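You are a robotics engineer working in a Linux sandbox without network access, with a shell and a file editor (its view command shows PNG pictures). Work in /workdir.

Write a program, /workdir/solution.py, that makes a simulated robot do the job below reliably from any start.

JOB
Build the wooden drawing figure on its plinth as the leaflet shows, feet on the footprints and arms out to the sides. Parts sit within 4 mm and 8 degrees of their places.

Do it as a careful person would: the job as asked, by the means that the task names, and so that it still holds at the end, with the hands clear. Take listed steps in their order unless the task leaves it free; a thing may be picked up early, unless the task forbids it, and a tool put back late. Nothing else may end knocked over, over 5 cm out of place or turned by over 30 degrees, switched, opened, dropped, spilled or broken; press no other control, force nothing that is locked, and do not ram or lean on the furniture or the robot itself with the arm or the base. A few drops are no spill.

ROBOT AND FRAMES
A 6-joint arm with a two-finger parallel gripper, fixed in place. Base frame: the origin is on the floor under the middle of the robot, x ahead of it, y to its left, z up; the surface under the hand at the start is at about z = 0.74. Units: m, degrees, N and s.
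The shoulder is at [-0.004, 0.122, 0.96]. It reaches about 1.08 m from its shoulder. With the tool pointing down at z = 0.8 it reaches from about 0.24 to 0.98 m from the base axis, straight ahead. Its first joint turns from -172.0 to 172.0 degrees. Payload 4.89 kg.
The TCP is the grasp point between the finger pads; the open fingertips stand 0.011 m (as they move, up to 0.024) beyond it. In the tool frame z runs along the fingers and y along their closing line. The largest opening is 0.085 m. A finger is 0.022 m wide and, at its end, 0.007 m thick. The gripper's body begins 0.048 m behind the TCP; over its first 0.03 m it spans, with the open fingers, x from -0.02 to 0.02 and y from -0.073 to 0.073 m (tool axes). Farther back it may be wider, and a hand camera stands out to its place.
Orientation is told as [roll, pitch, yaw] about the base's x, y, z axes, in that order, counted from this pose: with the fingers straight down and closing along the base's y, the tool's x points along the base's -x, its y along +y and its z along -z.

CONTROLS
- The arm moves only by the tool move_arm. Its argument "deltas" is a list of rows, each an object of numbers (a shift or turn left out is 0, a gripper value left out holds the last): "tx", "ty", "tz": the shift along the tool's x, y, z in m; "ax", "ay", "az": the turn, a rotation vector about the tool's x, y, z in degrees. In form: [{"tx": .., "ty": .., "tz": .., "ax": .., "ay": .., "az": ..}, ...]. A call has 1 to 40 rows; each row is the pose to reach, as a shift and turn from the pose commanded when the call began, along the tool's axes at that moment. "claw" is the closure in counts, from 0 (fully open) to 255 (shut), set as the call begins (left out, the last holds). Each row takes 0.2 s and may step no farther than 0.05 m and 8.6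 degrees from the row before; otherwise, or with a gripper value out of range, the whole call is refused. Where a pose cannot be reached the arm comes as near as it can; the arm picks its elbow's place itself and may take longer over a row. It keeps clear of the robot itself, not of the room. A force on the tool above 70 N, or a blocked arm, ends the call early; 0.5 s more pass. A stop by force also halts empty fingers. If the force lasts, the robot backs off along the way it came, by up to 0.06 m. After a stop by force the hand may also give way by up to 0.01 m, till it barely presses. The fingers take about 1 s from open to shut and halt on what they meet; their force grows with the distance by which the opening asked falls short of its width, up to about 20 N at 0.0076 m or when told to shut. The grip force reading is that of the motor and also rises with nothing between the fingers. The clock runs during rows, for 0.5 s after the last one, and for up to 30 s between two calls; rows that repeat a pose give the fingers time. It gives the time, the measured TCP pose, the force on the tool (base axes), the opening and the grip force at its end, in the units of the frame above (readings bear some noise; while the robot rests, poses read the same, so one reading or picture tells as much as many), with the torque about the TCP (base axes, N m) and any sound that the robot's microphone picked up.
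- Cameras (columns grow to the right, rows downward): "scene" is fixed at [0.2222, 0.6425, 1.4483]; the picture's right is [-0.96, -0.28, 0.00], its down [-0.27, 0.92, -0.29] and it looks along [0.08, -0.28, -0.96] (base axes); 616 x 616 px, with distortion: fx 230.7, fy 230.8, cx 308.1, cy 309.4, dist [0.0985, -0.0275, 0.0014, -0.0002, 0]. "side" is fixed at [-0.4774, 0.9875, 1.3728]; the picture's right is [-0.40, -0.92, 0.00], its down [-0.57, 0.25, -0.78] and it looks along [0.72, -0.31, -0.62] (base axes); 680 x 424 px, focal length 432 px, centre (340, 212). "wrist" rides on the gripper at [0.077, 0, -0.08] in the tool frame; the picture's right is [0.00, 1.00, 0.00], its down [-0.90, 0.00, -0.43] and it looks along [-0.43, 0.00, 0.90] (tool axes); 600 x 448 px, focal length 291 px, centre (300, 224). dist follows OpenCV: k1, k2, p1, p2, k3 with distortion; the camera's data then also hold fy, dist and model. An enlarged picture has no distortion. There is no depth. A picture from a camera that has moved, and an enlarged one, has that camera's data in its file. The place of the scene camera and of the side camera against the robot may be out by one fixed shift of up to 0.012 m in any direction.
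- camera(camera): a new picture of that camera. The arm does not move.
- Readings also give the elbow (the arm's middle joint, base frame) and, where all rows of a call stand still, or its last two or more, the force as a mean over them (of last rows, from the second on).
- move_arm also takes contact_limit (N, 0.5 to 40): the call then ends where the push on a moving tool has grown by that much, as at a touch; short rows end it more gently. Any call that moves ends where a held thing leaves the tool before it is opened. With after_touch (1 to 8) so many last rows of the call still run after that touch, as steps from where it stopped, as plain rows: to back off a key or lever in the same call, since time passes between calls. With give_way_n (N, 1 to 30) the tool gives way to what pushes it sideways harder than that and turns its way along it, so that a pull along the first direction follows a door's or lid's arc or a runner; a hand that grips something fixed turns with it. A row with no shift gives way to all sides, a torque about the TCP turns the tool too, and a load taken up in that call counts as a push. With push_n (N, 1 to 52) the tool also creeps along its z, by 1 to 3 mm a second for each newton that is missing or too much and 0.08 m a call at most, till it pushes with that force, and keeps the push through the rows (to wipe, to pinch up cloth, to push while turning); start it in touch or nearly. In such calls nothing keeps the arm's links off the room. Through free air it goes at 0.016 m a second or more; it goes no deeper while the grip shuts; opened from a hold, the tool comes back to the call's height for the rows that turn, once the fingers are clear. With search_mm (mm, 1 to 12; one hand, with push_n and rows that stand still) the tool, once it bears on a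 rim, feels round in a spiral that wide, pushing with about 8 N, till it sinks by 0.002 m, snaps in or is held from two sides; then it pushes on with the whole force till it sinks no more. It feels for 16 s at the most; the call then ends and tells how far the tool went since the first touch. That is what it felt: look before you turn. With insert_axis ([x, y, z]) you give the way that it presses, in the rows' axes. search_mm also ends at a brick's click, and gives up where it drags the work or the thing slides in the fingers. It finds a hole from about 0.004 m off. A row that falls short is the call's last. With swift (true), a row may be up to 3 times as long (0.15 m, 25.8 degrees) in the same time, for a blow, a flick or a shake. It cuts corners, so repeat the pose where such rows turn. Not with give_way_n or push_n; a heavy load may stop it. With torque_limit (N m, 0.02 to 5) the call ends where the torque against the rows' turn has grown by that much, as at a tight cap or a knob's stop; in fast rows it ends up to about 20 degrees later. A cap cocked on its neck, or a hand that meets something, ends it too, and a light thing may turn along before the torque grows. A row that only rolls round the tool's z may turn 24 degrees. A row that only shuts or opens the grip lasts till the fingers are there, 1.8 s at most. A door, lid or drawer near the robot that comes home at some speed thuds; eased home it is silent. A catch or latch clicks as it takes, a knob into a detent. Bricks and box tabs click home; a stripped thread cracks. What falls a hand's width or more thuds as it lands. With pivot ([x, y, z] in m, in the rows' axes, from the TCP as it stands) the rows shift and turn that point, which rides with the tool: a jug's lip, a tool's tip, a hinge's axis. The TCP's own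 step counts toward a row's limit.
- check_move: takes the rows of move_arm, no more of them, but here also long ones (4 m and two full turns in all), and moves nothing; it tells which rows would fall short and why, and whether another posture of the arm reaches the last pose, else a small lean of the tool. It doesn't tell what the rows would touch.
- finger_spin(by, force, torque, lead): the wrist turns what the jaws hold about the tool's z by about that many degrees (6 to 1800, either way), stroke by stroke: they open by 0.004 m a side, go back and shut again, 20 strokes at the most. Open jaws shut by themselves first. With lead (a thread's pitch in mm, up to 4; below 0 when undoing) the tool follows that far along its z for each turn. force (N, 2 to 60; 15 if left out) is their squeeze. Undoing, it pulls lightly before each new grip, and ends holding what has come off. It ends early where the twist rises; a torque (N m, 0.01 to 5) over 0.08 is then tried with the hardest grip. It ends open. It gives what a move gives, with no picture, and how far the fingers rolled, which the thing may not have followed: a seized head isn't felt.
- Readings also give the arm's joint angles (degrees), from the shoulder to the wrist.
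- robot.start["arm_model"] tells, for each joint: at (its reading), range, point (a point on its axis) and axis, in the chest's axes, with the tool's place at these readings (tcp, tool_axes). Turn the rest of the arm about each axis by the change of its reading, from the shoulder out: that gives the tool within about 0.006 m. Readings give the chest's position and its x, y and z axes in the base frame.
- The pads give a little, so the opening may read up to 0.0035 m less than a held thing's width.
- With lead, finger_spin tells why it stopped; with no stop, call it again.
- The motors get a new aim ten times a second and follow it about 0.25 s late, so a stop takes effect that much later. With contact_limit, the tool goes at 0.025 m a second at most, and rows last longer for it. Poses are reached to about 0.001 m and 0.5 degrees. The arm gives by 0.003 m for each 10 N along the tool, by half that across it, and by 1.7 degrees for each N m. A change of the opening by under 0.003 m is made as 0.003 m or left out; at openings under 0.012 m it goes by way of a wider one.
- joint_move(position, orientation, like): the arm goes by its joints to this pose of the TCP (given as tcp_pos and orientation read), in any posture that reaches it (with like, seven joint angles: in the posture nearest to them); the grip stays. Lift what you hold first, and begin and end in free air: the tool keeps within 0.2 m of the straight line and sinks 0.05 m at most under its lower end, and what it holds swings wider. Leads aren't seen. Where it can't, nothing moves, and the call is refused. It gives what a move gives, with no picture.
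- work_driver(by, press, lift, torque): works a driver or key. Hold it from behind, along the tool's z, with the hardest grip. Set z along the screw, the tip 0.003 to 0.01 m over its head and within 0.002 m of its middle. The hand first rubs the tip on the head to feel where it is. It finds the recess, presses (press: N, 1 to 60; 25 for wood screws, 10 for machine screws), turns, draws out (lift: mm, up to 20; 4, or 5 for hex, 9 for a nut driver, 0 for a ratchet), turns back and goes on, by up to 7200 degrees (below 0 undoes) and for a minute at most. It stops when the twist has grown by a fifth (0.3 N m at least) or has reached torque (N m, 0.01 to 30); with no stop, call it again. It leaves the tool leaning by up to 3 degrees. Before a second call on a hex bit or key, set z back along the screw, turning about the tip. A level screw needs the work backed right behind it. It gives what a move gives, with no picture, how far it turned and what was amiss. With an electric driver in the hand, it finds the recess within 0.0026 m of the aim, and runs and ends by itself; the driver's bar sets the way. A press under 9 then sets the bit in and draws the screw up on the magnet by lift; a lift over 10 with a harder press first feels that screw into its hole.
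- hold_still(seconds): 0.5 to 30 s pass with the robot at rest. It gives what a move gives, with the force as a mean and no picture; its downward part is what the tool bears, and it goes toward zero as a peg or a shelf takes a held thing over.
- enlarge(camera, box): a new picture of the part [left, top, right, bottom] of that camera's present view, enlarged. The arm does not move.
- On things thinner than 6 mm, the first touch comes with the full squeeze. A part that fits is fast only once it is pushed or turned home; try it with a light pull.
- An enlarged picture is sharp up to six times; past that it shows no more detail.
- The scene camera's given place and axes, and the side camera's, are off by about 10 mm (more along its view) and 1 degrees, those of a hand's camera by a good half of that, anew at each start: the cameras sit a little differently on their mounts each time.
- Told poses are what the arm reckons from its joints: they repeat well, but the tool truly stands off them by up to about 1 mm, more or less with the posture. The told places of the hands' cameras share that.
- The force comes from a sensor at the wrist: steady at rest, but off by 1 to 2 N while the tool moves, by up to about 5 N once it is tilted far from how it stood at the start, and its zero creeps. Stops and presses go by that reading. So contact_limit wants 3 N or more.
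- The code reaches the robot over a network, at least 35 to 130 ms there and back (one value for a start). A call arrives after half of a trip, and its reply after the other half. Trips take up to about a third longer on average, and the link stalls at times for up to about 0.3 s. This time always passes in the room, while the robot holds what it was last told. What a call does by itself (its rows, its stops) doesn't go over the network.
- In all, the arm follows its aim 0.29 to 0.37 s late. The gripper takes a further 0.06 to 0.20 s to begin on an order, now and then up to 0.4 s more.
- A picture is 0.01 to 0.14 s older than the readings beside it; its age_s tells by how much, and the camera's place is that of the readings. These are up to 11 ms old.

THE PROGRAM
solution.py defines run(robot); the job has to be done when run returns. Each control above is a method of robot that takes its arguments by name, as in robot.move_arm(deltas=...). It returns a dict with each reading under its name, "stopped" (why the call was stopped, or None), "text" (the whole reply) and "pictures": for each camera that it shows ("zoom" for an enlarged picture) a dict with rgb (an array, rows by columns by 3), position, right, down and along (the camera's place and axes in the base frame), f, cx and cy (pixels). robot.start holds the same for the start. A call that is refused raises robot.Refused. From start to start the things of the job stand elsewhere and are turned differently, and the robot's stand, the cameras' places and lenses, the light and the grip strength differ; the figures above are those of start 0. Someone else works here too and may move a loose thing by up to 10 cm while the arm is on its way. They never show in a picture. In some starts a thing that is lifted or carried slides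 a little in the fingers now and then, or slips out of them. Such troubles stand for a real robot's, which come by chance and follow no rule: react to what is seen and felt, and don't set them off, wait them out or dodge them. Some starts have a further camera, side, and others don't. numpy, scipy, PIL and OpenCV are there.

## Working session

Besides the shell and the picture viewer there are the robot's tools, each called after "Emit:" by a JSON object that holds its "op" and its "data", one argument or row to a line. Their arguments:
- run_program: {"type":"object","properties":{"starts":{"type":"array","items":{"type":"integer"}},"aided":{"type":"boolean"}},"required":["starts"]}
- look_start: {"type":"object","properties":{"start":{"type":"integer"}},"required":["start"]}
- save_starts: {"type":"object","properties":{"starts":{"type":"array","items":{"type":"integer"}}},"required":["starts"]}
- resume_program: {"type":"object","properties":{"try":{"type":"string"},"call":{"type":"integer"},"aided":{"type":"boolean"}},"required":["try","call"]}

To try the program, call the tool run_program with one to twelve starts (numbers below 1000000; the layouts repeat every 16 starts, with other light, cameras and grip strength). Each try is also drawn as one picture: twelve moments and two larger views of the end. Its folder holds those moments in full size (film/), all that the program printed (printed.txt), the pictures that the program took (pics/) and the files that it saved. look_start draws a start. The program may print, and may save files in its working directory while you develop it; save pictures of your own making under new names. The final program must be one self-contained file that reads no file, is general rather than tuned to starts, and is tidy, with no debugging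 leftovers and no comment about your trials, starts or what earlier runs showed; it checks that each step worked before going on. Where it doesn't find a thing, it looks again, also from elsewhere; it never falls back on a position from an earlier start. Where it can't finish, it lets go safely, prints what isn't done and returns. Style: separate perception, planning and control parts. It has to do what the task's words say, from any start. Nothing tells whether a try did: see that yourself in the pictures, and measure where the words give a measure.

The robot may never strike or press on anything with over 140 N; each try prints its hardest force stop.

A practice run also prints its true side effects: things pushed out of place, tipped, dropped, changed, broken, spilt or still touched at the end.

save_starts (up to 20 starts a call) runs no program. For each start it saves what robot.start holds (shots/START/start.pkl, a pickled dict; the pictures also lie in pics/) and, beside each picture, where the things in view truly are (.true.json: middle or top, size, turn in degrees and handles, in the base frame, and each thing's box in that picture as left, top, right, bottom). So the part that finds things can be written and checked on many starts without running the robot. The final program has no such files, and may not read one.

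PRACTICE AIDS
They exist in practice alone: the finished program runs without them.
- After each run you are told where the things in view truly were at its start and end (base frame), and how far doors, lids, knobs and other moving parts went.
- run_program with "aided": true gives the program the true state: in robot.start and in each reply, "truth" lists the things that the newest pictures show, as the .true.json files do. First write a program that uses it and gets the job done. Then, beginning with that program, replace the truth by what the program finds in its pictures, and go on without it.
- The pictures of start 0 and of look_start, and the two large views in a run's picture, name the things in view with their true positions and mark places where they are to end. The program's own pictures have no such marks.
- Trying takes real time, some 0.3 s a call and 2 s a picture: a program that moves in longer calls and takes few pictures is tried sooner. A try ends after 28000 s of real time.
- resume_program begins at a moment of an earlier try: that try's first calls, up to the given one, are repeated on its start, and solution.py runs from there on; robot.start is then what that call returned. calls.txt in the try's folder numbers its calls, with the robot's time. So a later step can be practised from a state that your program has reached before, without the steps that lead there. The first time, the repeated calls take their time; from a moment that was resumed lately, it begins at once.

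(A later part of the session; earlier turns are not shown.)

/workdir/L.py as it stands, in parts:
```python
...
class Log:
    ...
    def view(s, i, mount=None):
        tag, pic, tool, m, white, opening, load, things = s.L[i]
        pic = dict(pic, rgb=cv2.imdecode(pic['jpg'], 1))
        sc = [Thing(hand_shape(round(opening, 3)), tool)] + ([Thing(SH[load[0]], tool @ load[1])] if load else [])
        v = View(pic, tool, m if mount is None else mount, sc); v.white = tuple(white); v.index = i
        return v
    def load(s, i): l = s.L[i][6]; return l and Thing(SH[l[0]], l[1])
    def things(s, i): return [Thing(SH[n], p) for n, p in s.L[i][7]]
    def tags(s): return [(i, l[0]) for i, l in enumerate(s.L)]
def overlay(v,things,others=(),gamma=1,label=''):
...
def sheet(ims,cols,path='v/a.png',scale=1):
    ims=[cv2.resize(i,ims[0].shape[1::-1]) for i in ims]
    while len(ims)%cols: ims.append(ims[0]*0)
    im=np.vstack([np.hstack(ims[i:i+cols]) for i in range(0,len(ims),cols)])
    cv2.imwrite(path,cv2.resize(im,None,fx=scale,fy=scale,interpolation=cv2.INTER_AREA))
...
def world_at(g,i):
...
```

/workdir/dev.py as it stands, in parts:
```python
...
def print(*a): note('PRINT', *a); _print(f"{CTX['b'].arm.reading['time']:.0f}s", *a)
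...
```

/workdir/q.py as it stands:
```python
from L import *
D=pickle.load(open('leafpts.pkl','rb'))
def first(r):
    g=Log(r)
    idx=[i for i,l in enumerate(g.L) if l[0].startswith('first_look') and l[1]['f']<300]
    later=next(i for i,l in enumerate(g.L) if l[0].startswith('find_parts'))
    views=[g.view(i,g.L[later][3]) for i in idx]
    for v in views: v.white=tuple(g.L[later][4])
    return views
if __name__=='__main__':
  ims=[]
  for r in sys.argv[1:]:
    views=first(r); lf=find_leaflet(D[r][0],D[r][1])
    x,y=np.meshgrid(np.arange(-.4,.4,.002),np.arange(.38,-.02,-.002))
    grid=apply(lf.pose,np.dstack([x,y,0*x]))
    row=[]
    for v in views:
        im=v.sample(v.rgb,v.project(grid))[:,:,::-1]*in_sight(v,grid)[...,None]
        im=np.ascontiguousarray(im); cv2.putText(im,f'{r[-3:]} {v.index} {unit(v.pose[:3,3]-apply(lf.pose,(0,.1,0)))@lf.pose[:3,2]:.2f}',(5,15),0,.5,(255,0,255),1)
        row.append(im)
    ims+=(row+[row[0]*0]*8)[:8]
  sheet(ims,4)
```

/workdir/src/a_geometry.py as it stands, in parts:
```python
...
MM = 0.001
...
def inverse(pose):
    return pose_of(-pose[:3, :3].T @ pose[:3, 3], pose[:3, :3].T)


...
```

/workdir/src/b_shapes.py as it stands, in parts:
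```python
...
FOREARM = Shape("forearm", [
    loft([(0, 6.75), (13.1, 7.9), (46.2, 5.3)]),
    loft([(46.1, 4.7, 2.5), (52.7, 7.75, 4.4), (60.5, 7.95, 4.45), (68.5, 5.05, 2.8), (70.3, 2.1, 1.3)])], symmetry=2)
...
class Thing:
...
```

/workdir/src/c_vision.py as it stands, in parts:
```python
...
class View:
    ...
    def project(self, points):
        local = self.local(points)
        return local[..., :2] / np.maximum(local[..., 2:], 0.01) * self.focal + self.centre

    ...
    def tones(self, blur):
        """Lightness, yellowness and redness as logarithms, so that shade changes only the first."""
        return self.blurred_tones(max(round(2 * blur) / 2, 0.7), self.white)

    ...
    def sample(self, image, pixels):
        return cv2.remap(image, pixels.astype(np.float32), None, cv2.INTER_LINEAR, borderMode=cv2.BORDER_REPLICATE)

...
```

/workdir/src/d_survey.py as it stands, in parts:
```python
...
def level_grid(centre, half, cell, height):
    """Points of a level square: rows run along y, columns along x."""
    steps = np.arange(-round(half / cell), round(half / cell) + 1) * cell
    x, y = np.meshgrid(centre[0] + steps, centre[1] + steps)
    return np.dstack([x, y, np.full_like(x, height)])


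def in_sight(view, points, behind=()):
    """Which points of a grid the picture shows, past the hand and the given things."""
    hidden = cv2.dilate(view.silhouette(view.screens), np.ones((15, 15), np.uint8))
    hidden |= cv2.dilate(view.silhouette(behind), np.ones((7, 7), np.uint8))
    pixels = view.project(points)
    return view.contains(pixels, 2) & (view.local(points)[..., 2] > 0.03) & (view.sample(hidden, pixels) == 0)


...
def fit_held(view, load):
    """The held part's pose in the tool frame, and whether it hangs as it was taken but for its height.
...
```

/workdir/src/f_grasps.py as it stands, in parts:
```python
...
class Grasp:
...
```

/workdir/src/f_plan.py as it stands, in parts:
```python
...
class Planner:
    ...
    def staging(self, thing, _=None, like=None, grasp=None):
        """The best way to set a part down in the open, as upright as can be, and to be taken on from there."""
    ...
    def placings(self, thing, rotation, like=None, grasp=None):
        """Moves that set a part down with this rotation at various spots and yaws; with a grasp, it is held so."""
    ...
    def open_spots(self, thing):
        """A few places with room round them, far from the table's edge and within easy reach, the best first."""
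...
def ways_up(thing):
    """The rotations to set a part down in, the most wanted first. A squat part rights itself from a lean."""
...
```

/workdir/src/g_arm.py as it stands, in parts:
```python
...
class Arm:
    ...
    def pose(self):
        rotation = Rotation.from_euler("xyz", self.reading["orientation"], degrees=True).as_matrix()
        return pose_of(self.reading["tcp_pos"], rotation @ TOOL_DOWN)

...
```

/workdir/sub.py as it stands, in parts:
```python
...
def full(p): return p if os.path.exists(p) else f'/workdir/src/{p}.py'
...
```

Emit:
{"op": "run_program", "data": {
  "starts": [169,171,173,174,175]
}}

```text
start 169: the program ran to its end; ended at 777 s after 416 calls; force stops 0; side effects: none; picture: runs/042_start169/film.png
truly, at the start (base frame, m): wooden foot middle [0.134, 0.927, 0.757], turned -108.0 degrees; wooden foot middle [0.07, 0.813, 0.757], turned 119.0 degrees; wooden shin middle [0.188, 0.624, 0.775], turned 57.0 degrees; wooden shin middle [0.237, 0.842, 0.775], turned -76.0 degrees; wooden thigh middle [0.344, 0.48, 0.779], turned 169.0 degrees; wooden thigh middle [0.172, 0.542, 0.779], turned 1.0 degrees; wooden pelvis middle [0.044, 0.674, 0.767], turned -108.0 degrees; wooden chest middle [-0.031, 0.875, 0.779], turned 15.0 degrees; wooden head middle [0.104, 0.641, 0.76], turned -12.0 degrees; wooden upper arm middle [0.423, 0.675, 0.753], turned -80.0 degrees; wooden upper arm middle [0.129, 0.481, 0.753], turned -134.0 degrees; wooden forearm middle [0.329, 0.582, 0.787], turned -45.0 degrees; wooden forearm middle [0.409, 0.587, 0.787], turned -45.0 degrees; peg board middle [0.332, 0.622, 0.751], turned -45.0 degrees
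truly, at the end (base frame, m): wooden foot middle [0.175, 0.733, 0.777], turned -44.0 degrees; wooden foot middle [0.154, 0.755, 0.777], turned -46.0 degrees; wooden shin middle [0.161, 0.762, 0.818], turned 72.0 degrees; wooden shin middle [0.182, 0.74, 0.818], turned 134.0 degrees; wooden thigh middle [0.161, 0.762, 0.882], turned -26.0 degrees; wooden thigh middle [0.182, 0.74, 0.882], turned -148.0 degrees; wooden pelvis middle [0.172, 0.751, 0.938], turned -45.0 degrees; wooden chest middle [0.172, 0.751, 0.993], turned 135.0 degrees; wooden head middle [0.172, 0.751, 1.042], turned 49.0 degrees; wooden upper arm middle [0.216, 0.708, 1.002], turned -45.0 degrees; wooden upper arm middle [0.128, 0.795, 1.002], turned 136.0 degrees; wooden forearm middle [0.107, 0.816, 1.036], turned 135.0 degrees; wooden forearm middle [0.237, 0.686, 1.036], turned -44.0 degrees
777s The figure is built.

start 171: the program ran to its end; ended at 800 s after 412 calls; force stops 0; side effects: none; picture: runs/042_start171/film.png
truly, at the start (base frame, m): wooden foot middle [0.111, 0.561, 0.757], turned -144.0 degrees; wooden foot middle [-0.088, 0.901, 0.757], turned 135.0 degrees; wooden shin middle [0.263, 0.409, 0.775], turned 1.0 degrees; wooden shin middle [0.292, 0.752, 0.775], turned 7.0 degrees; wooden thigh middle [0.312, 0.439, 0.779], turned -117.0 degrees; wooden thigh middle [0.244, 0.459, 0.779], turned -174.0 degrees; wooden pelvis middle [0.088, 0.852, 0.767], turned 106.0 degrees; wooden chest middle [-0.058, 0.708, 0.779], turned 84.0 degrees; wooden head middle [0.456, 0.572, 0.76], turned 125.0 degrees; wooden upper arm middle [0.006, 0.664, 0.753], turned 33.0 degrees; wooden upper arm middle [0.187, 0.55, 0.753], turned -145.0 degrees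; wooden forearm middle [0.309, 0.542, 0.787], turned -47.0 degrees; wooden forearm middle [0.389, 0.545, 0.787], turned -47.0 degrees; figure plinth middle [0.131, 0.71, 0.755], turned -45.0 degrees; peg board middle [0.313, 0.582, 0.751], turned -47.0 degrees; leaflet middle [0.349, 0.875, 0.873], turned -46.0 degrees
truly, at the end (base frame, m): wooden foot middle [0.119, 0.72, 0.777], turned -46.0 degrees; wooden foot middle [0.14, 0.698, 0.777], turned -44.0 degrees; wooden shin middle [0.147, 0.706, 0.818], turned 60.0 degrees; wooden shin middle [0.126, 0.727, 0.818], turned -67.0 degrees; wooden thigh middle [0.147, 0.706, 0.882], turned 49.0 degrees; wooden thigh middle [0.126, 0.727, 0.882], turned -54.0 degrees; wooden pelvis middle [0.136, 0.717, 0.938], turned -43.0 degrees; wooden chest middle [0.136, 0.717, 0.993], turned 135.0 degrees; wooden head middle [0.136, 0.717, 1.042], turned -160.0 degrees; wooden upper arm middle [0.18, 0.673, 1.002], turned -45.0 degrees; wooden upper arm middle [0.093, 0.76, 1.002], turned 136.0 degrees; wooden forearm middle [0.071, 0.782, 1.036], turned -45.0 degrees; wooden forearm middle [0.201, 0.652, 1.036], turned -45.0 degrees
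800s The figure is built.

start 173: the program ran to its end; ended at 903 s after 474 calls; force stops 0; side effects: none; picture: runs/042_start173/film.png
truly, at the start (base frame, m): wooden foot middle [0.049, 0.926, 0.757], turned 109.0 degrees; wooden foot middle [0.054, 0.802, 0.757], turned -94.0 degrees; wooden shin middle [0.417, 0.53, 0.775], turned -51.0 degrees; wooden shin middle [0.214, 0.589, 0.775], turned -155.0 degrees; wooden thigh middle [0.136, 0.891, 0.779], turned -137.0 degrees; wooden thigh middle [0.459, 0.569, 0.779], turned 110.0 degrees; wooden pelvis middle [0.29, 0.885, 0.767], turned -152.0 degrees; wooden chest middle [0.095, 0.697, 0.779], turned -33.0 degrees; wooden head middle [0.016, 0.745, 0.76], turned 36.0 degrees; wooden upper arm middle [0.213, 0.942, 0.753], turned 122.0 degrees; wooden upper arm middle [0.292, 0.523, 0.753], turned -35.0 degrees; wooden forearm middle [0.382, 0.65, 0.787], turned -37.0 degrees; wooden forearm middle [0.46, 0.667, 0.787], turned -37.0 degrees; peg board middle [0.379, 0.69, 0.751], turned -37.0 degrees; figure plinth middle [0.201, 0.781, 0.755], turned -45.0 degrees
truly, at the end (base frame, m): wooden foot middle [0.211, 0.769, 0.777], turned -44.0 degrees; wooden foot middle [0.19, 0.79, 0.777], turned -44.0 degrees; wooden shin middle [0.197, 0.797, 0.818], turned -112.0 degrees; wooden shin middle [0.217, 0.776, 0.818], turned -50.0 degrees; wooden thigh middle [0.218, 0.776, 0.882], turned 28.0 degrees; wooden thigh middle [0.196, 0.797, 0.882], turned 171.0 degrees; wooden pelvis middle [0.207, 0.787, 0.938], turned -46.0 degrees; wooden chest middle [0.207, 0.787, 0.993], turned 135.0 degrees; wooden head middle [0.207, 0.787, 1.042], turned -116.0 degrees; wooden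 upper arm middle [0.251, 0.744, 1.002], turned -45.0 degrees; wooden upper arm middle [0.164, 0.831, 1.002], turned 134.0 degrees; wooden forearm middle [0.272, 0.723, 1.037], turned -45.0 degrees; wooden forearm middle [0.142, 0.852, 1.036], turned -45.0 degrees
656s Trouble: something has come to lie beside the upper arm.
903s The figure is built.

start 174: the program ran to its end; ended at 739 s after 388 calls; force stops 0; side effects: figure forearm is still touched; picture: runs/042_start174/film.png
truly, at the start (base frame, m): wooden foot middle [0.179, 0.417, 0.757], turned -6.0 degrees; wooden foot middle [0.285, 0.71, 0.757], turned 3.0 degrees; wooden shin middle [0.519, 0.428, 0.775], turned 159.0 degrees; wooden shin middle [0.327, 0.329, 0.775], turned 139.0 degrees; wooden thigh middle [0.191, 0.783, 0.779], turned -174.0 degrees; wooden thigh middle [0.502, 0.551, 0.779], turned -113.0 degrees; wooden pelvis middle [0.053, 0.726, 0.767], turned 55.0 degrees; wooden chest middle [-0.072, 0.764, 0.779], turned -145.0 degrees; wooden head middle [0.154, 0.856, 0.76], turned -143.0 degrees; wooden upper arm middle [0.062, 0.589, 0.753], turned -105.0 degrees; wooden upper arm middle [0.336, 0.645, 0.753], turned 140.0 degrees; wooden forearm middle [0.354, 0.45, 0.787], turned -43.0 degrees; wooden forearm middle [0.434, 0.457, 0.787], turned -43.0 degrees; peg board middle [0.356, 0.489, 0.751], turned -43.0 degrees; figure plinth middle [0.201, 0.64, 0.755], turned -45.0 degrees
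truly, at the end (base frame, m): wooden foot middle [0.189, 0.649, 0.777], turned -46.0 degrees; wooden foot middle [0.21, 0.628, 0.777], turned -44.0 degrees; wooden shin middle [0.218, 0.635, 0.818], turned -63.0 degrees; wooden shin middle [0.197, 0.656, 0.818], turned -27.0 degrees; wooden thigh middle [0.197, 0.656, 0.882], turned 82.0 degrees; wooden thigh middle [0.218, 0.635, 0.882], turned 127.0 degrees; wooden pelvis middle [0.207, 0.646, 0.938], turned 135.0 degrees; wooden chest middle [0.207, 0.646, 0.993], turned 135.0 degrees; wooden head middle [0.207, 0.646, 1.042], turned 5.0 degrees; wooden upper arm middle [0.163, 0.69, 1.002], turned 135.0 degrees; wooden upper arm middle [0.25, 0.602, 1.002], turned -45.0 degrees; wooden forearm middle [0.141, 0.713, 1.066], turned -45.0 degrees; wooden forearm middle [0.434, 0.457, 0.787], turned -43.0 degrees; figure plinth middle [0.201, 0.64, 0.755], turned -45.0 degrees
738s The right forearm has slid in the fingers.
738s Trouble: there is no place to put the forearm down.
738s Trouble: there is no place to put the forearm down.
738s Trouble: there is no place to put the forearm down.
738s Trouble: there is no place to put the forearm down.
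738s Trouble: there is no place to put the forearm down.
738s Trouble: there is no place to put the forearm down.
738s Trouble: there is no place to put the forearm down.
738s Trouble: there is no place to put the forearm down.
738s Trouble: there is no place to put the forearm down.
738s Trouble: there is no place to put the forearm down.
738s Trouble: there is no place to put the forearm down.
738s Trouble: there is no place to put the forearm down.
738s Trouble: there is no place to put the forearm down.
738s Trouble: there is no place to put the forearm down.
738s Trouble: there is no place to put the forearm down.
738s Trouble: there is no place to put the forearm down.
738s Trouble: there is no place to put the forearm down.
738s Not done: right forearm, left forearm

start 175: the program ran to its end; ended at 1165 s after 603 calls; force stops 0; side effects: none; picture: runs/042_start175/film.png
truly, at the start (base frame, m): wooden foot middle [0.442, 0.569, 0.757], turned -58.0 degrees; wooden foot middle [0.421, 0.354, 0.757], turned 148.0 degrees; wooden shin middle [0.694, 0.11, 0.775], turned -178.0 degrees; wooden shin middle [0.537, 0.005, 0.775], turned 83.0 degrees; wooden thigh middle [0.716, 0.29, 0.779], turned 68.0 degrees; wooden thigh middle [0.703, 0.159, 0.779], turned -9.0 degrees; wooden pelvis middle [0.711, 0.41, 0.767], turned 19.0 degrees; wooden chest middle [0.573, 0.492, 0.779], turned -142.0 degrees; wooden head middle [0.614, 0.073, 0.772], turned -78.0 degrees; wooden upper arm middle [0.411, 0.121, 0.753], turned 124.0 degrees; wooden upper arm middle [0.506, 0.153, 0.753], turned -148.0 degrees; wooden forearm middle [0.594, 0.118, 0.787], turned -90.0 degrees; wooden forearm middle [0.654, 0.065, 0.787], turned -90.0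 degrees
truly, at the end (base frame, m): wooden foot middle [0.593, 0.345, 0.777], turned -90.0 degrees; wooden foot middle [0.593, 0.375, 0.777], turned -90.0 degrees; wooden shin middle [0.603, 0.345, 0.818], turned 16.0 degrees; wooden shin middle [0.603, 0.375, 0.818], turned -41.0 degrees; wooden thigh middle [0.603, 0.375, 0.882], turned 113.0 degrees; wooden thigh middle [0.603, 0.345, 0.882], turned -30.0 degrees; wooden pelvis middle [0.604, 0.36, 0.938], turned 91.0 degrees; wooden chest middle [0.604, 0.359, 0.993], turned -92.0 degrees; wooden head middle [0.604, 0.359, 1.042], turned 40.0 degrees; wooden upper arm middle [0.604, 0.421, 1.002], turned 92.0 degrees; wooden upper arm middle [0.602, 0.298, 1.002], turned -90.0 degrees; wooden forearm middle [0.602, 0.268, 1.036], turned -90.0 degrees; wooden forearm middle [0.604, 0.452, 1.036], turned -88.0 degrees; figure plinth middle [0.595, 0.36, 0.755], turned -90.0 degrees; peg board middle [0.624, 0.144, 0.751], turned -90.0 degrees
380s Trouble: the thigh slipped out of the fingers.
719s The left upper arm has slid in the fingers.
781s The left upper arm has slid in the fingers.
829s Trouble: the upper arm slipped out of the fingers.
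1165s The figure is built.
```

```bash
cd /workdir && tail -45 runs/042_start174/notes.txt | cut -c1-220 | head -32; cat dev.py | head -120; cat > q2.py <<'E'
from L import *
g=Log('042_start174')
print(g.tags()[-8:])
n=len(g.L)
ims=[]
for i in range(n-6,n):
    v=g.view(i); ld=g.load(i)
    th=[Thing(ld.shape,v.tool@ld.pose)] if ld else []
    vv=g.view(i); vv.screens=vv.screens[:1]
    ims.append(overlay(vv,th,gamma=.6,label=i))
sheet(ims,3)
E
python3 q2.py
```

```text
[670|165]   fig [163, 164] right upper arm state [0. 0. 0.] off [ 2.11 -0.21 -0.82] rv [0.39 9.17 0.78] 0.0 0
[674|166]   held 165 [ 0.06  0.2  -0.01] rv [ 0.19 -0.24 -0.09] 0.82 132
[678|166]   INSERT err [-0.15 -0.25  0.14] dF tool [ 0.48 -0.1  -0.42]
[678|166]   release F [-0.26  0.56  0.94]
[688|168]   fig [166, 167] chest state [-0.59  0.5  -0.72] off [-1.29  0.66  0.16] rv [ 0.37 -0.02  0.12] 0.83 142
[688|168]   fig [166, 167] head state [0. 0. 0.] off [-1.32  0.23  0.16] rv [0.61 0.09 0.03] 0.0 0
[688|168]   fig [166, 167] right upper arm state [0.01 0.07 0.03] off [ 1.35 -0.4   0.18] rv [ 0.91  5.47 -0.95] 0.98 48
[688|168]   fig [166, 167] left upper arm state [-0.09  0.01  0.1 ] off [-1.37  0.44  0.28] rv [-0.28  5.78  0.34] 0.64 440
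[693|170]   fig [168, 169] chest state [-0.03 -0.93 -0.61] off [-0.65 -0.02  0.27] rv [-0.08  0.03 -0.06] 0.88 253
[693|170]   fig [168, 169] head state [-0.2   0.02  0.07] off [-0.78 -0.05  0.34] rv [ 0.38  0.5  -0.15] 0.95 71
[693|170]   fig [168, 169] right upper arm state [ 0.14 -0.22  0.08] off [ 0.38 -0.01  0.37] rv [ 0.1   5.55 -0.12] 0.67 393
[693|170]   fig [168, 169] left upper arm state [0. 0. 0.] off [-0.63 -0.    0.25] rv [-0.72  5.84  0.13] 0.0 0
[704|172]   fig [170, 171] chest state [ 0.63  0.33 -0.49] off [-0.45  0.66  0.4 ] rv [-0.01 -0.07 -0.43] 0.88 249
[704|172]   fig [170, 171] head state [-0.01  0.06  0.09] off [-0.58  0.72  0.49] rv [ 0.27  0.29 -0.52] 0.87 78
[704|172]   fig [170, 171] right upper arm state [0. 0. 0.] off [ 0.49 -0.94  0.35] rv [ 0.05  5.66 -0.5 ] 0.0 0
[704|172]   fig [170, 171] left upper arm state [-0.3   0.26  0.08] off [-0.89  0.37  0.53] rv [0.3  5.46 0.69] 0.7 391
[704|172] ===== right forearm [0.35 0.45 0.78] cost 0.14 lean 0 -> 5 w 0.009000000000000001 to [0.15 0.71 1.  ]
[713|174]   locate [172, 173] forearm [-0.46  0.45  0.45] [0.05 0.01 4.22] 1.0 1.0
[718|176]   locate [172, 173, 175] forearm [-0.02 -0.09 -0.05] [-0.    0.    0.01] 0.98 1.0
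[724|176]   grip True 0.0084 0.009 F [-0.36  0.4   0.56]
[736|178]   fig [176, 177] chest state [-0.07  0.02 -0.62] off [-0.51  0.62  0.27] rv [ 0.46  0.12 -0.15] 0.78 190
[736|178]   fig [176, 177] head state [0. 0. 0.] off [-0.37  0.09  0.27] rv [ 0.74  0.49 -0.24] 0.0 0
[736|178]   fig [176, 177] right upper arm state [ 0.23 -0.21  0.11] off [ 0.12 -0.44  0.45] rv [0.89 5.5  0.02] 0.85 421
[736|178]   fig [176, 177] left upper arm state [0. 0. 0.] off [-0.43  0.24  0.19] rv [0.75 5.64 1.  ] 0.0 0
[738|179]   SLID 178 [-1.92  0.07  2.32] rv [0.55 0.69 0.15] 0.91 75
[738|179] PRINT The right forearm has slid in the fingers.
[738|179] PRINT Trouble: there is no place to put the forearm down.
[738|179] PRINT Trouble: there is no place to put the forearm down.
[738|179] PRINT Trouble: there is no place to put the forearm down.
[738|179] PRINT Trouble: there is no place to put the forearm down.
[738|179] PRINT Trouble: there is no place to put the forearm down.
[738|179] PRINT Trouble: there is no place to put the forearm down.


# ---------------- development hooks (not part of the final program) ----------------
import pickle, time as _time
np.set_printoptions(precision=2, suppress=True, linewidth=200)
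LOG, NOTES, CTX = [], [], {}
def note(*a):
    NOTES.append(f"[{CTX['b'].arm.reading['time']:.0f}|{len(LOG)}] " + ' '.join(str(x) for x in a))
def ps(P): return f'{P[:3,3]*1000} rv {turn_vector(P[:3,:3])/DEG}'
def _wrap(owner, name, after=None, before=None):
    old = owner[name] if isinstance(owner, dict) else getattr(owner, name)
    def new(*a, **k):
        if before: before(*a, **k)
        r = old(*a, **k)
        if after: after(r, *a, **k)
        return r
    if isinstance(owner, dict): owner[name] = new
    else: setattr(owner, name, new)
G = globals()
def _look(v, arm, *a, **k):
    import sys
    f = sys._getframe(2); names = []
    while f and len(names) < 3:
        if not f.f_code.co_name.startswith('<') and f.f_code.co_name != 'new': names.append(f.f_code.co_name)
        f = f.f_back
    v.index = len(LOG); w = CTX['b'].world
    LOG.append(('/'.join(names), dict(jpg=cv2.imencode('.jpg', v.rgb, [1, 97, cv2.IMWRITE_JPEG_SAMPLING_FACTOR, cv2.IMWRITE_JPEG_SAMPLING_FACTOR_444])[1], f=v.focal, cx=v.centre[0]+.5, cy=v.centre[1]+.5), v.tool, v.mount, v.white, arm.opening,
                arm.load and (arm.load.shape.name, arm.load.pose), [(t.shape.name, t.pose) for t in w.things()]))
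_wrap(Arm, 'look', _look)
idx = lambda views: [v.index for v in views]
_wrap(G, 'calibrate', lambda r, *a: note('calib', ps(r[0]), 'plinth', ps(r[1].pose), round(r[1].support, 2)))
_wrap(G, 'identify', lambda r, v, g, o, t: isinstance(g, list) and len(g) > 1 and note('ident', idx(v), g[0].middle[:2], ' '.join(f'{s.name}{"" if t.upright else "~"}:{m:.2f}' for s, (m, t) in sorted(r.items(), key=lambda x: -x[1][0])[:3])))
_wrap(G, 'share_out', lambda r, *a: note('found', [t.shape.name + ('' if t.upright else '~') for t in r]))
_wrap(G, 'still_there', lambda r, v, t, o: r or note('gone', t.shape.name, t.middle))
_wrap(G, 'stray_wood', lambda r, v, *a: r and note('stray', v.index))
def _held(r, view, load):
    pads = pose_of(Z*.015)
    note('  held' if r[1] else '  SLID', view.index, ps(inverse(pads) @ r[0].pose @ inverse(load.pose) @ pads), round(r[0].support, 2), round(r[0].length*1000))
_wrap(G, 'fit_held', _held)
def _fig(r, views, steps, others):
    P = CTX['b'].world.plinth
    for st, b in r.items():
        note('  fig', idx(views), st.name, 'state', b.state[:3]*1000, 'off', ps(inverse(st.drawn(P)) @ st.thing.pose), round(b.support, 2), round(b.length*1000))
_wrap(G, 'fit_figure', _fig)
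def _loc(self, views, thing, doubt=1.):
    b = fit_loose(views, thing, self.world.things(thing), doubt); n = fit_loose(views[-1:], Thing(thing.shape, b.pose), self.world.things(thing), .1)
    note('  locate', idx(views), thing.shape.name, b.state[:3]*1000, b.state[3:]/DEG, round(b.support, 2), round(n.support, 2))
_wrap(Scout, 'locate', before=_loc)
_wrap(Builder, 'carry_out', before=lambda s, m: note('=====', m.step.name if m.step else 'stage ' + m.thing.shape.name, m.thing.middle, 'cost %.2f' % m.cost, 'lean %d -> %d' % tuple(angle_between((p @ m.grasp.tool)[:3, 2], -Z)/DEG for p in (m.thing.pose, m.goal)), 'w', m.grasp.width, 'to', m.goal[:3, 3]))
_wrap(Arm, 'grip', lambda r, a, t, g: note('  grip', r, a.opening, round(g.width, 4), 'F', a.force))
_wrap(Arm, 'release', before=lambda a, g: note('  release F', a.force))
_old_send = Arm.send
def _send(a, *x, **k):
    f0 = a.force
    try:
        r = _old_send(a, *x, **k)
        if k.get('contact_limit') == 9: note('  INSERT err', (a.pose - x[0][-1])[:3, 3]*1000, 'dF tool', a.pose[:3, :3].T @ (a.force - f0))
        if not r and not a.reading['stopped']: note('  SHORT', ps(x[0][-1]), ps(a.pose), a.reading['text'][:300])
        return r
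    finally:
        heard = [l for l in a.reading['text'].split('\n') if 'heard' in l]
        if a.reading['stopped'] or heard: note('  STOP', str(a.reading['stopped'])[:60], heard, round(a.opening, 4), a.pose[:3, 3]*1000, a.force)
Arm.send = _send
_wrap(Scout, 'review', before=lambda s, p: note('REVIEW', p))
_wrap(Scout, 'search', before=lambda s, p: note('search', p))
_print = print
def print(*a): note('PRINT', *a); _print(f"{CTX['b'].arm.reading['time']:.0f}s", *a)
_wrap(Builder, '__init__', lambda r, b, robot: CTX.update(b=b))
_run = run
def run(robot):
    try: _run(robot)
    finally:
        import resource; note('RSS', resource.getrusage(0).ru_maxrss // 1024, 'cpu', round(_time.process_time()))
        open('notes.txt', 'w').write('\n'.join(NOTES)); w = CTX['b'].world
        pickle.dump((LOG, {k: v for k, v in robot.start.items() if k in ('arm_model', 'chest position', 'chest axes')}, dict(fixed=w.fixed, spots=w.spots, top=w.top, table=w.table)), open('log.pkl', 'wb'))
_wrap(Scout, 'rests_otherwise', lambda r, s, v, t: r and note('OTHERWISE', idx(v), t.shape.name, t.pose[2, :3]))
_wrap(Arm, 'follow', before=lambda a, way, rooms, **k: rooms.min() < .008 and note('  TIGHT', (rooms[[0, -1]]*1000).round(), round(rooms.min()*1000, 1), way[int(rooms.argmin())][:3, 3]*1000))
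[(171, 'views_from/views_round/true_up'), (172, 'views_from/views_round/take'), (173, 'views_from/views_round/take'), (174, 'take/carry_out/work_on'), (175, 'take/carry_out/work_on'), (176, 'views_from/views_round/aim'), (177, 'views_from/views_round/aim'), (178, 'check_grasp/fit_on/carry_out')]
```

View /workdir/v/a.png

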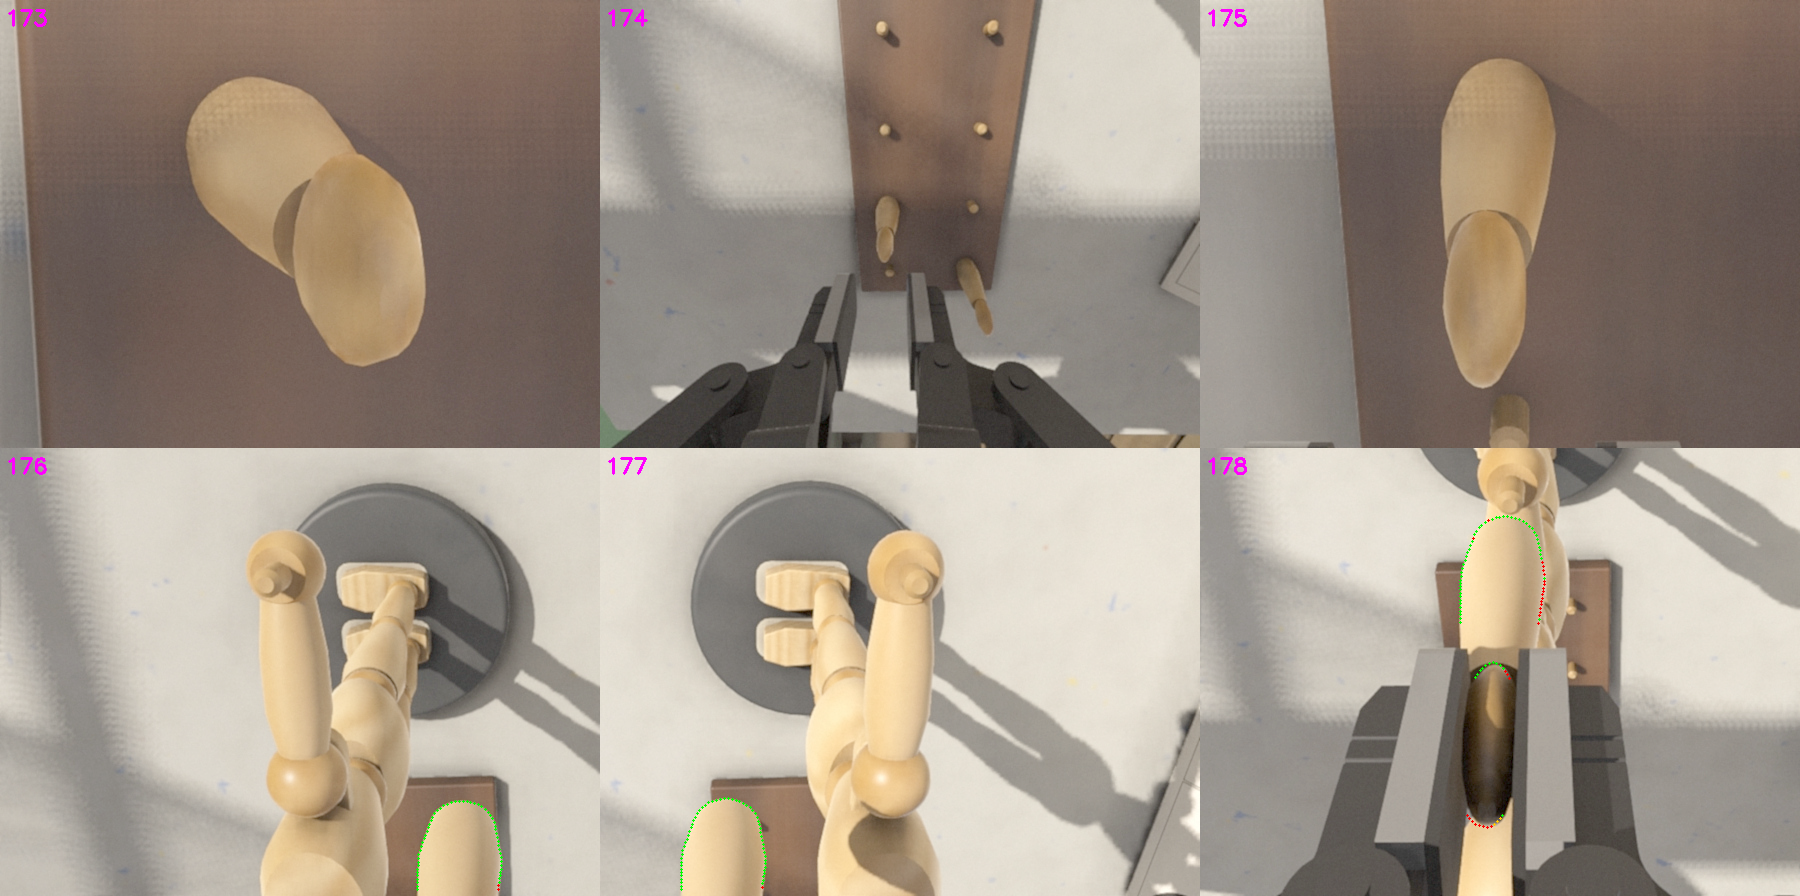

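```bash
cd /workdir && cat > q2.py <<'E'
from L import *
g=Log('042_start174')
i=178
w=world_at(g,i); v=g.view(i); ld=g.load(i)
print([s.name for s in w.open_steps],[t.shape.name for t in w.loose],len(w.spots),len(w.fixed))
body,firm=fit_held(v,ld)
for lp in (ld.pose,body.pose):
    held=Thing(FOREARM,v.tool@lp)
    grasp=Grasp(inverse(lp),.009,0)
    p=Planner(w)
    print('spots',np.array(p.open_spots(held)))
    t=time.time(); m=p.staging(held,grasp=grasp); print(m and m.goal[:3,3],time.time()-t)
    for rot in [*ways_up(held)]:
        print(len(list(p.placings(held,rot,None,grasp))))
sp=w.spots
print(w.top)
im=np.full((800,800,3),255,np.uint8)
def d(pts,c,r=1):
    for q in pts: cv2.circle(im,(int(400+(q[0]-.2)*500),int(400-(q[1]-.64)*500)),r,c,-1)
d(w.fixed,(0,0,255)); d(w.spots,(0,200,0),2); d(w.top,(255,0,0),4)
for t in w.things(): d(t.points,(0,0,0))
ims=[im]+[g.view(k).rgb[:,:,::-1] for k in (2,4,6,8,10)]
sheet([cv2.resize(x,(600,500)) for x in ims],3)
E
python3 q2.py
```

```text
['right forearm', 'left forearm'] ['forearm'] 401 9330
spots [[ 0.03  0.72  0.74]
 [ 0.07  0.8   0.74]
 [-0.01  0.78  0.74]
 [ 0.15  0.82  0.74]
 [ 0.03  0.86  0.74]
 [ 0.11  0.88  0.74]
 [ 0.23  0.82  0.74]]
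None 0.4637172222137451
0
spots [[ 0.03  0.72  0.74]
 [ 0.07  0.8   0.74]
 [-0.01  0.78  0.74]
 [ 0.15  0.82  0.74]
 [ 0.03  0.86  0.74]
 [ 0.11  0.88  0.74]
 [ 0.23  0.82  0.74]]
None 0.4072539806365967
0
[[-0.31  0.99]
 [-0.31  0.75]
 [-0.31  0.74]
 [-0.3   0.71]
 [-0.28  0.68]
 [-0.28  0.67]
 [-0.26  0.65]
 [-0.17  0.55]
 [-0.02  0.41]
 [ 0.33  0.33]
 [ 0.52  0.43]
 [ 0.5   0.55]
 [ 0.39  1.03]
 [ 0.34  1.1 ]
 [ 0.28  1.16]
 [ 0.18  1.16]
 [ 0.11  1.16]]
```

View /workdir/v/a.png

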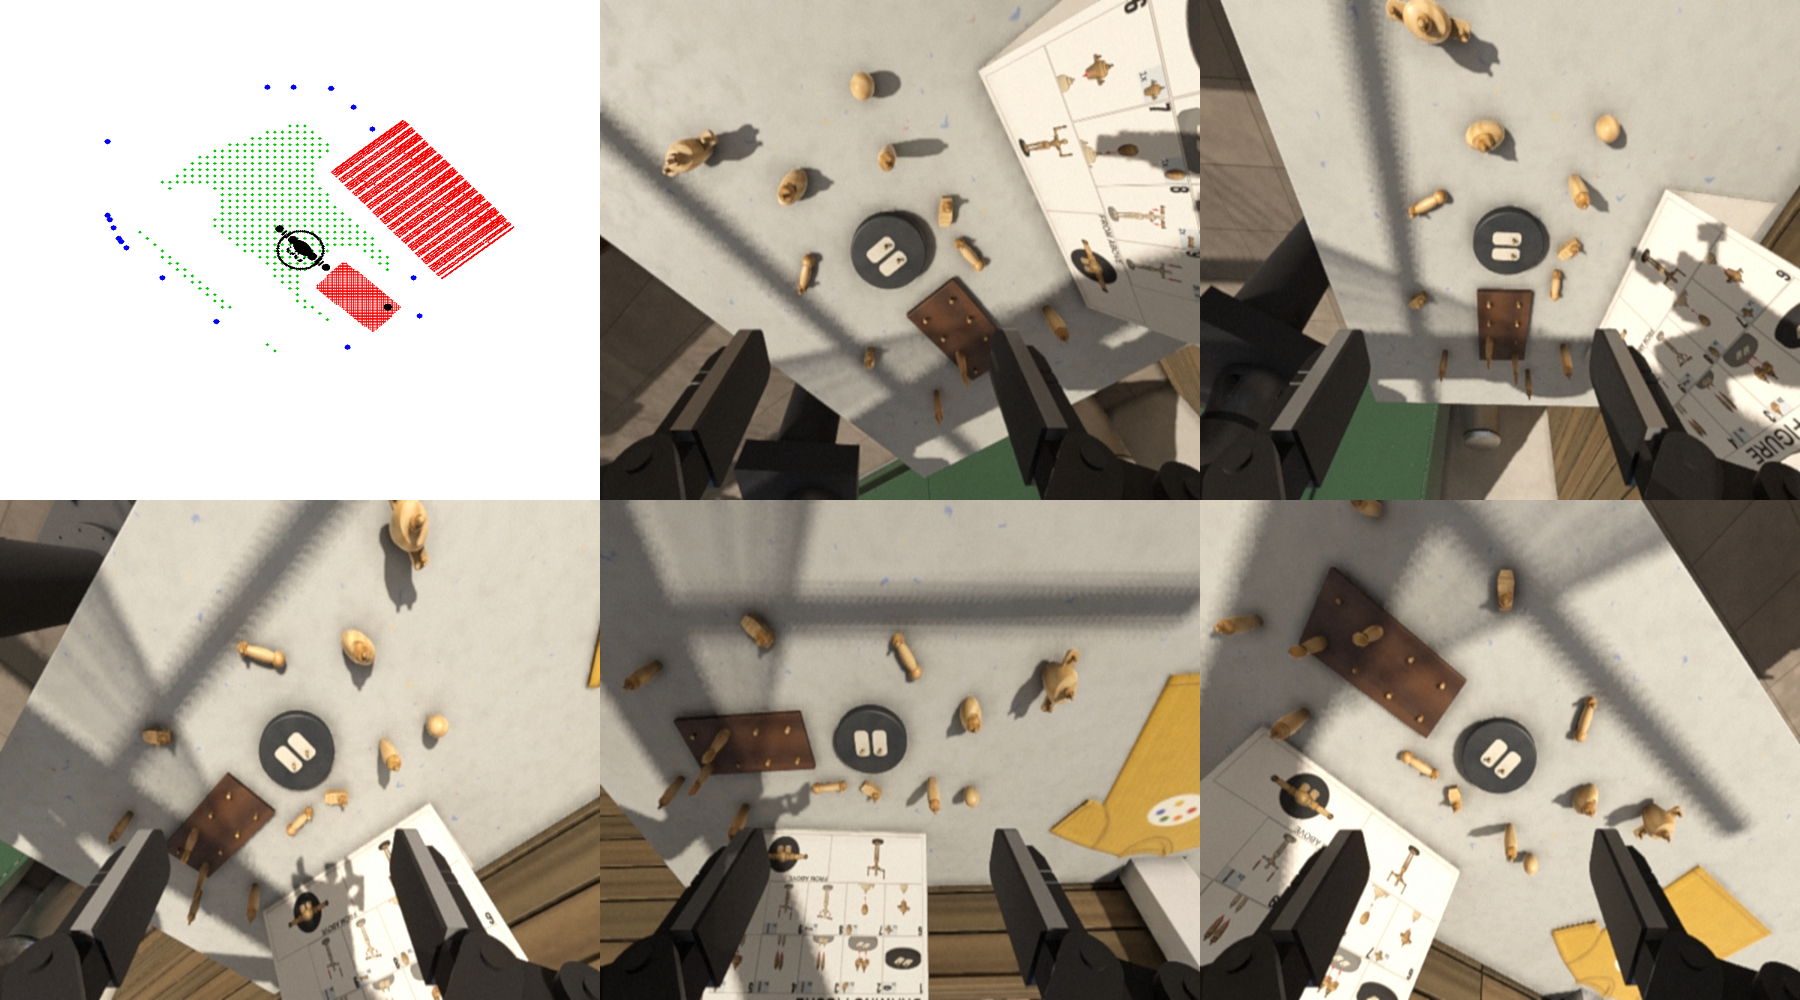

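```bash
cd /workdir && grep -H "SLID" runs/03[4-9]*/notes.txt runs/04*/notes.txt -A1 | grep -v "^--" | sed 's/runs\///; s/\/notes.txt//' | cut -c1-150; cat > q2.py <<'E'
from q import *
ims=[]
for r in ('042_start174','034_start135','041_start176','038_start155'):
    views=first(r); g=Log(r); T=g.things(len(g.L)-1); table=g.misc['table']
    grid=level_grid(T[0].pose[:3,3],.6,5*MM,table+.007)
    S=[];M=[]
    for v in views:
        S.append(v.sample(v.tones(.7),v.project(grid))); M.append(in_sight(v,grid))
    S=np.array(S); S[~np.array(M)]=np.nan
    import warnings; warnings.simplefilter('ignore')
    med=np.nan_to_num(np.nanmedian(S,0),nan=-9)[::-1]
    for k,(lo,hi) in enumerate(((-2,.4),(-.3,.3),(-.15,.15))):
        im=cv2.applyColorMap(np.clip((med[...,k]-lo)/(hi-lo)*255,0,255).astype(np.uint8),cv2.COLORMAP_TURBO)
        ims.append(cv2.resize(im,(400,400)))
    im=np.full((400,400,3),255,np.uint8); c=T[0].pose[:3,3]
    def d(pts,col,r=1):
        for q in pts: cv2.circle(im,(int(200+(q[0]-c[0])*333),int(200-(q[1]-c[1])*333)),r,col,-1)
    d(g.misc['fixed'],(0,0,255)); d(g.misc['spots'],(0,200,0),2); d(g.misc['top'],(255,0,0),4); ims.append(im)
sheet(ims,4)
E
python3 q2.py
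```

```text
034_start136:[686|177]   SLID 176 [0.14 0.78 0.19] rv [16.36 -1.27 -0.19] 0.92 139
034_start136-[686|177] PRINT The right upper arm has slid in the fingers.
034_start166:[1018|224]   SLID 223 [-0.23  0.7  -4.59] rv [ 0.36  2.75 -0.49] 0.81 62
034_start166-[1018|224] PRINT The right forearm has slid in the fingers.
034_start170:[563|138]   SLID 137 [-0.1   1.39 -3.46] rv [-0.41 -4.26  0.02] 0.5 88
034_start170-[563|138] PRINT The head has slid in the fingers.
035_start137:[1003|239]   SLID 238 [-0.11 -0.49 -0.93] rv [-9.51 -1.16 -0.66] 0.86 134
035_start137-[1003|239] PRINT The left upper arm has slid in the fingers.
035_start141:[760|193]   SLID 192 [ 0.06  0.5  -0.74] rv [14.71  1.13 -0.88] 0.94 141
035_start141-[760|193] PRINT The left upper arm has slid in the fingers.
035_start143:[648|172]   SLID 171 [-0.25 -0.09 -1.57] rv [-8.52 -0.45 -0.98] 0.9 140
035_start143-[648|172] PRINT The right upper arm has slid in the fingers.
035_start143:[971|234]   SLID 233 [-0.13 -0.11  3.83] rv [ 0.82  1.85 -0.03] 0.99 111
035_start143-[976|234]   STOP stopped in row 13: the force on the tool changed by as much  [] 0.0127 [515.1 557.1 767.6] [-2.4  0.6 -0.2]
036_start7:[291|89]   SLID 88 [-0.06 -0.45  2.95] rv [ -1.14 -11.18   0.1 ] 0.59 136
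036_start7-[291|89] RSS 465 cpu 52
037_start147:[630|168]   SLID 167 [0.38 0.02 0.03] rv [-0.52 -6.59 -0.01] 0.85 132
037_start147-[630|168] PRINT The right upper arm has slid in the fingers.
037_start147:[690|176]   SLID 175 [ 0.14 -0.23  0.5 ] rv [-9.36 -6.33 -0.86] 0.82 134
037_start147-[690|176] PRINT The right upper arm has slid in the fingers.
037_start147:[700|177]   SLID 176 [-0.1  -0.37 -1.62] rv [-0.16 -5.43 -1.28] 0.52 134
037_start147-[706|177]   release F [-0.67 -0.67 -0.45]
037_start147:[751|184]   SLID 183 [ 0.14  0.07 -0.36] rv [11.2  -0.61  0.48] 0.86 134
037_start147-[751|184] PRINT The right upper arm has slid in the fingers.
038_start149:[604|154]   SLID 153 [ 0.02  0.19 -0.45] rv [13.96 -1.49  0.14] 0.89 133
038_start149-[604|154] PRINT The right upper arm has slid in the fingers.
038_start151:[532|150]   SLID 149 [ 0.16 -1.1   2.2 ] rv [-13.42   3.42   0.42] 0.94 112
038_start151-[539|150]   STOP stopped in row 14: the force on the tool changed by as much  [] 0.0168 [ 97.  787.8 803.2] [-0.32 -0.27  1.26]
038_start151:[1416|311]   SLID 310 [-0.56 -0.12  0.4 ] rv [0.15 2.8  0.41] 0.88 74
038_start151-[1416|311] PRINT The right forearm has slid in the fingers.
038_start155:[794|192]   SLID 191 [-0.14 -0.35 -2.36] rv [-0.06  1.77 -0.57] 0.82 60
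038_start155-[794|192] PRINT The right forearm has slid in the fingers.
039_start158:[244|85]   SLID 84 [-0.62  0.05  1.07] rv [-0.   -3.05  0.04] 0.92 148
039_start158-[244|85] PRINT The left foot has slid in the fingers.
039_start182:[786|190]   SLID 189 [ 0.08 -0.63 -0.07] rv [-15.69  -0.78  -0.71] 0.92 128
039_start182-[786|190] PRINT The right upper arm has slid in the fingers.
039_start182:[1101|254]   SLID 253 [-0.87  0.35  1.03] rv [-0.14  4.76 -0.34] 0.76 197
039_start182-[1107|254]   STOP stopped in row 14: the held thing left the tool; the command [] 0.036 [ 53.8 795.7 765.2] [-1.62  0.73  2.59]
039_start182:[1596|363]   SLID 362 [-0.06  0.41 -0.15] rv [-0.25 -0.1  -0.61] 0.49 123
039_start182-[1601|363]   STOP stopped in row 10: the force on the tool changed by as much  [] 0.0156 [ 62.  801.7 770.4] [-0.1  0.9  1.5]
039_start182:[1682|375]   SLID 374 [-0.09  0.18 -1.33] rv [13.18 -1.35 -0.4 ] 0.93 138
039_start182-[1682|375] PRINT The left upper arm has slid in the fingers.
040_start160:[770|193]   SLID 192 [0.09 0.71 0.18] rv [21.46 -0.76 -0.3 ] 0.89 122
040_start160-[770|193] PRINT The right upper arm has slid in the fingers.
040_start162:[198|77]   SLID 76 [-0.98 -0.31  1.99] rv [-0.3  -1.89  0.37] 0.92 148
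040_start162-[198|77] PRINT The left foot has slid in the fingers.
040_start162:[764|179]   SLID 178 [-3.98  0.13 -0.83] rv [ 0.08  5.57 -0.28] 0.93 61
040_start162-[764|179] PRINT The right forearm has slid in the fingers.
040_start163:[645|169]   SLID 168 [0.08 0.9  0.03] rv [38.69 -1.45  0.13] 0.8 135
040_start163-[645|169] PRINT The right upper arm has slid in the fingers.
040_start163:[825|199]   SLID 198 [-4.   -0.25 -0.86] rv [-0.1   5.43  0.15] 0.81 60
040_start163-[825|199] PRINT The right forearm has slid in the fingers.
041_start165:[796|194]   SLID 193 [-1.56 -0.58  1.85] rv [ 0.36 -2.29  0.24] 0.87 134
041_start165-[796|194] PRINT The left upper arm has slid in the fingers.
041_start167:[191|80]   SLID 79 [-1.83 -0.02  5.  ] rv [-0.01 -0.5   0.05] 0.98 149
041_start167-[191|80] PRINT The left foot has slid in the fingers.
041_start176:[721|180]   SLID 179 [-0.6   0.05  1.12] rv [-1.32 -6.69 -0.61] 0.88 189
041_start176-[727|180]   release F [ 0.73 -0.39  1.65]
042_start174:[738|179]   SLID 178 [-1.92  0.07  2.32] rv [0.55 0.69 0.15] 0.91 75
042_start174-[738|179] PRINT The right forearm has slid in the fingers.
042_start175:[719|181]   SLID 180 [ 0.04 -0.41 -0.81] rv [-21.42  -1.57  -0.68] 0.88 135
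042_start175-[719|181] PRINT The left upper arm has slid in the fingers.
042_start175:[781|189]   SLID 188 [ 0.29  0.35 -0.88] rv [ 1.82 -3.34 -0.1 ] 0.86 146
042_start175-[781|189] PRINT The left upper arm has slid in the fingers.
042_start175:[937|215]   SLID 214 [-0.   0.5  0.8] rv [-0.21 -4.34 -0.32] 0.72 198
042_start175-[943|215]   release F [-2.8  -0.19  0.81]
```

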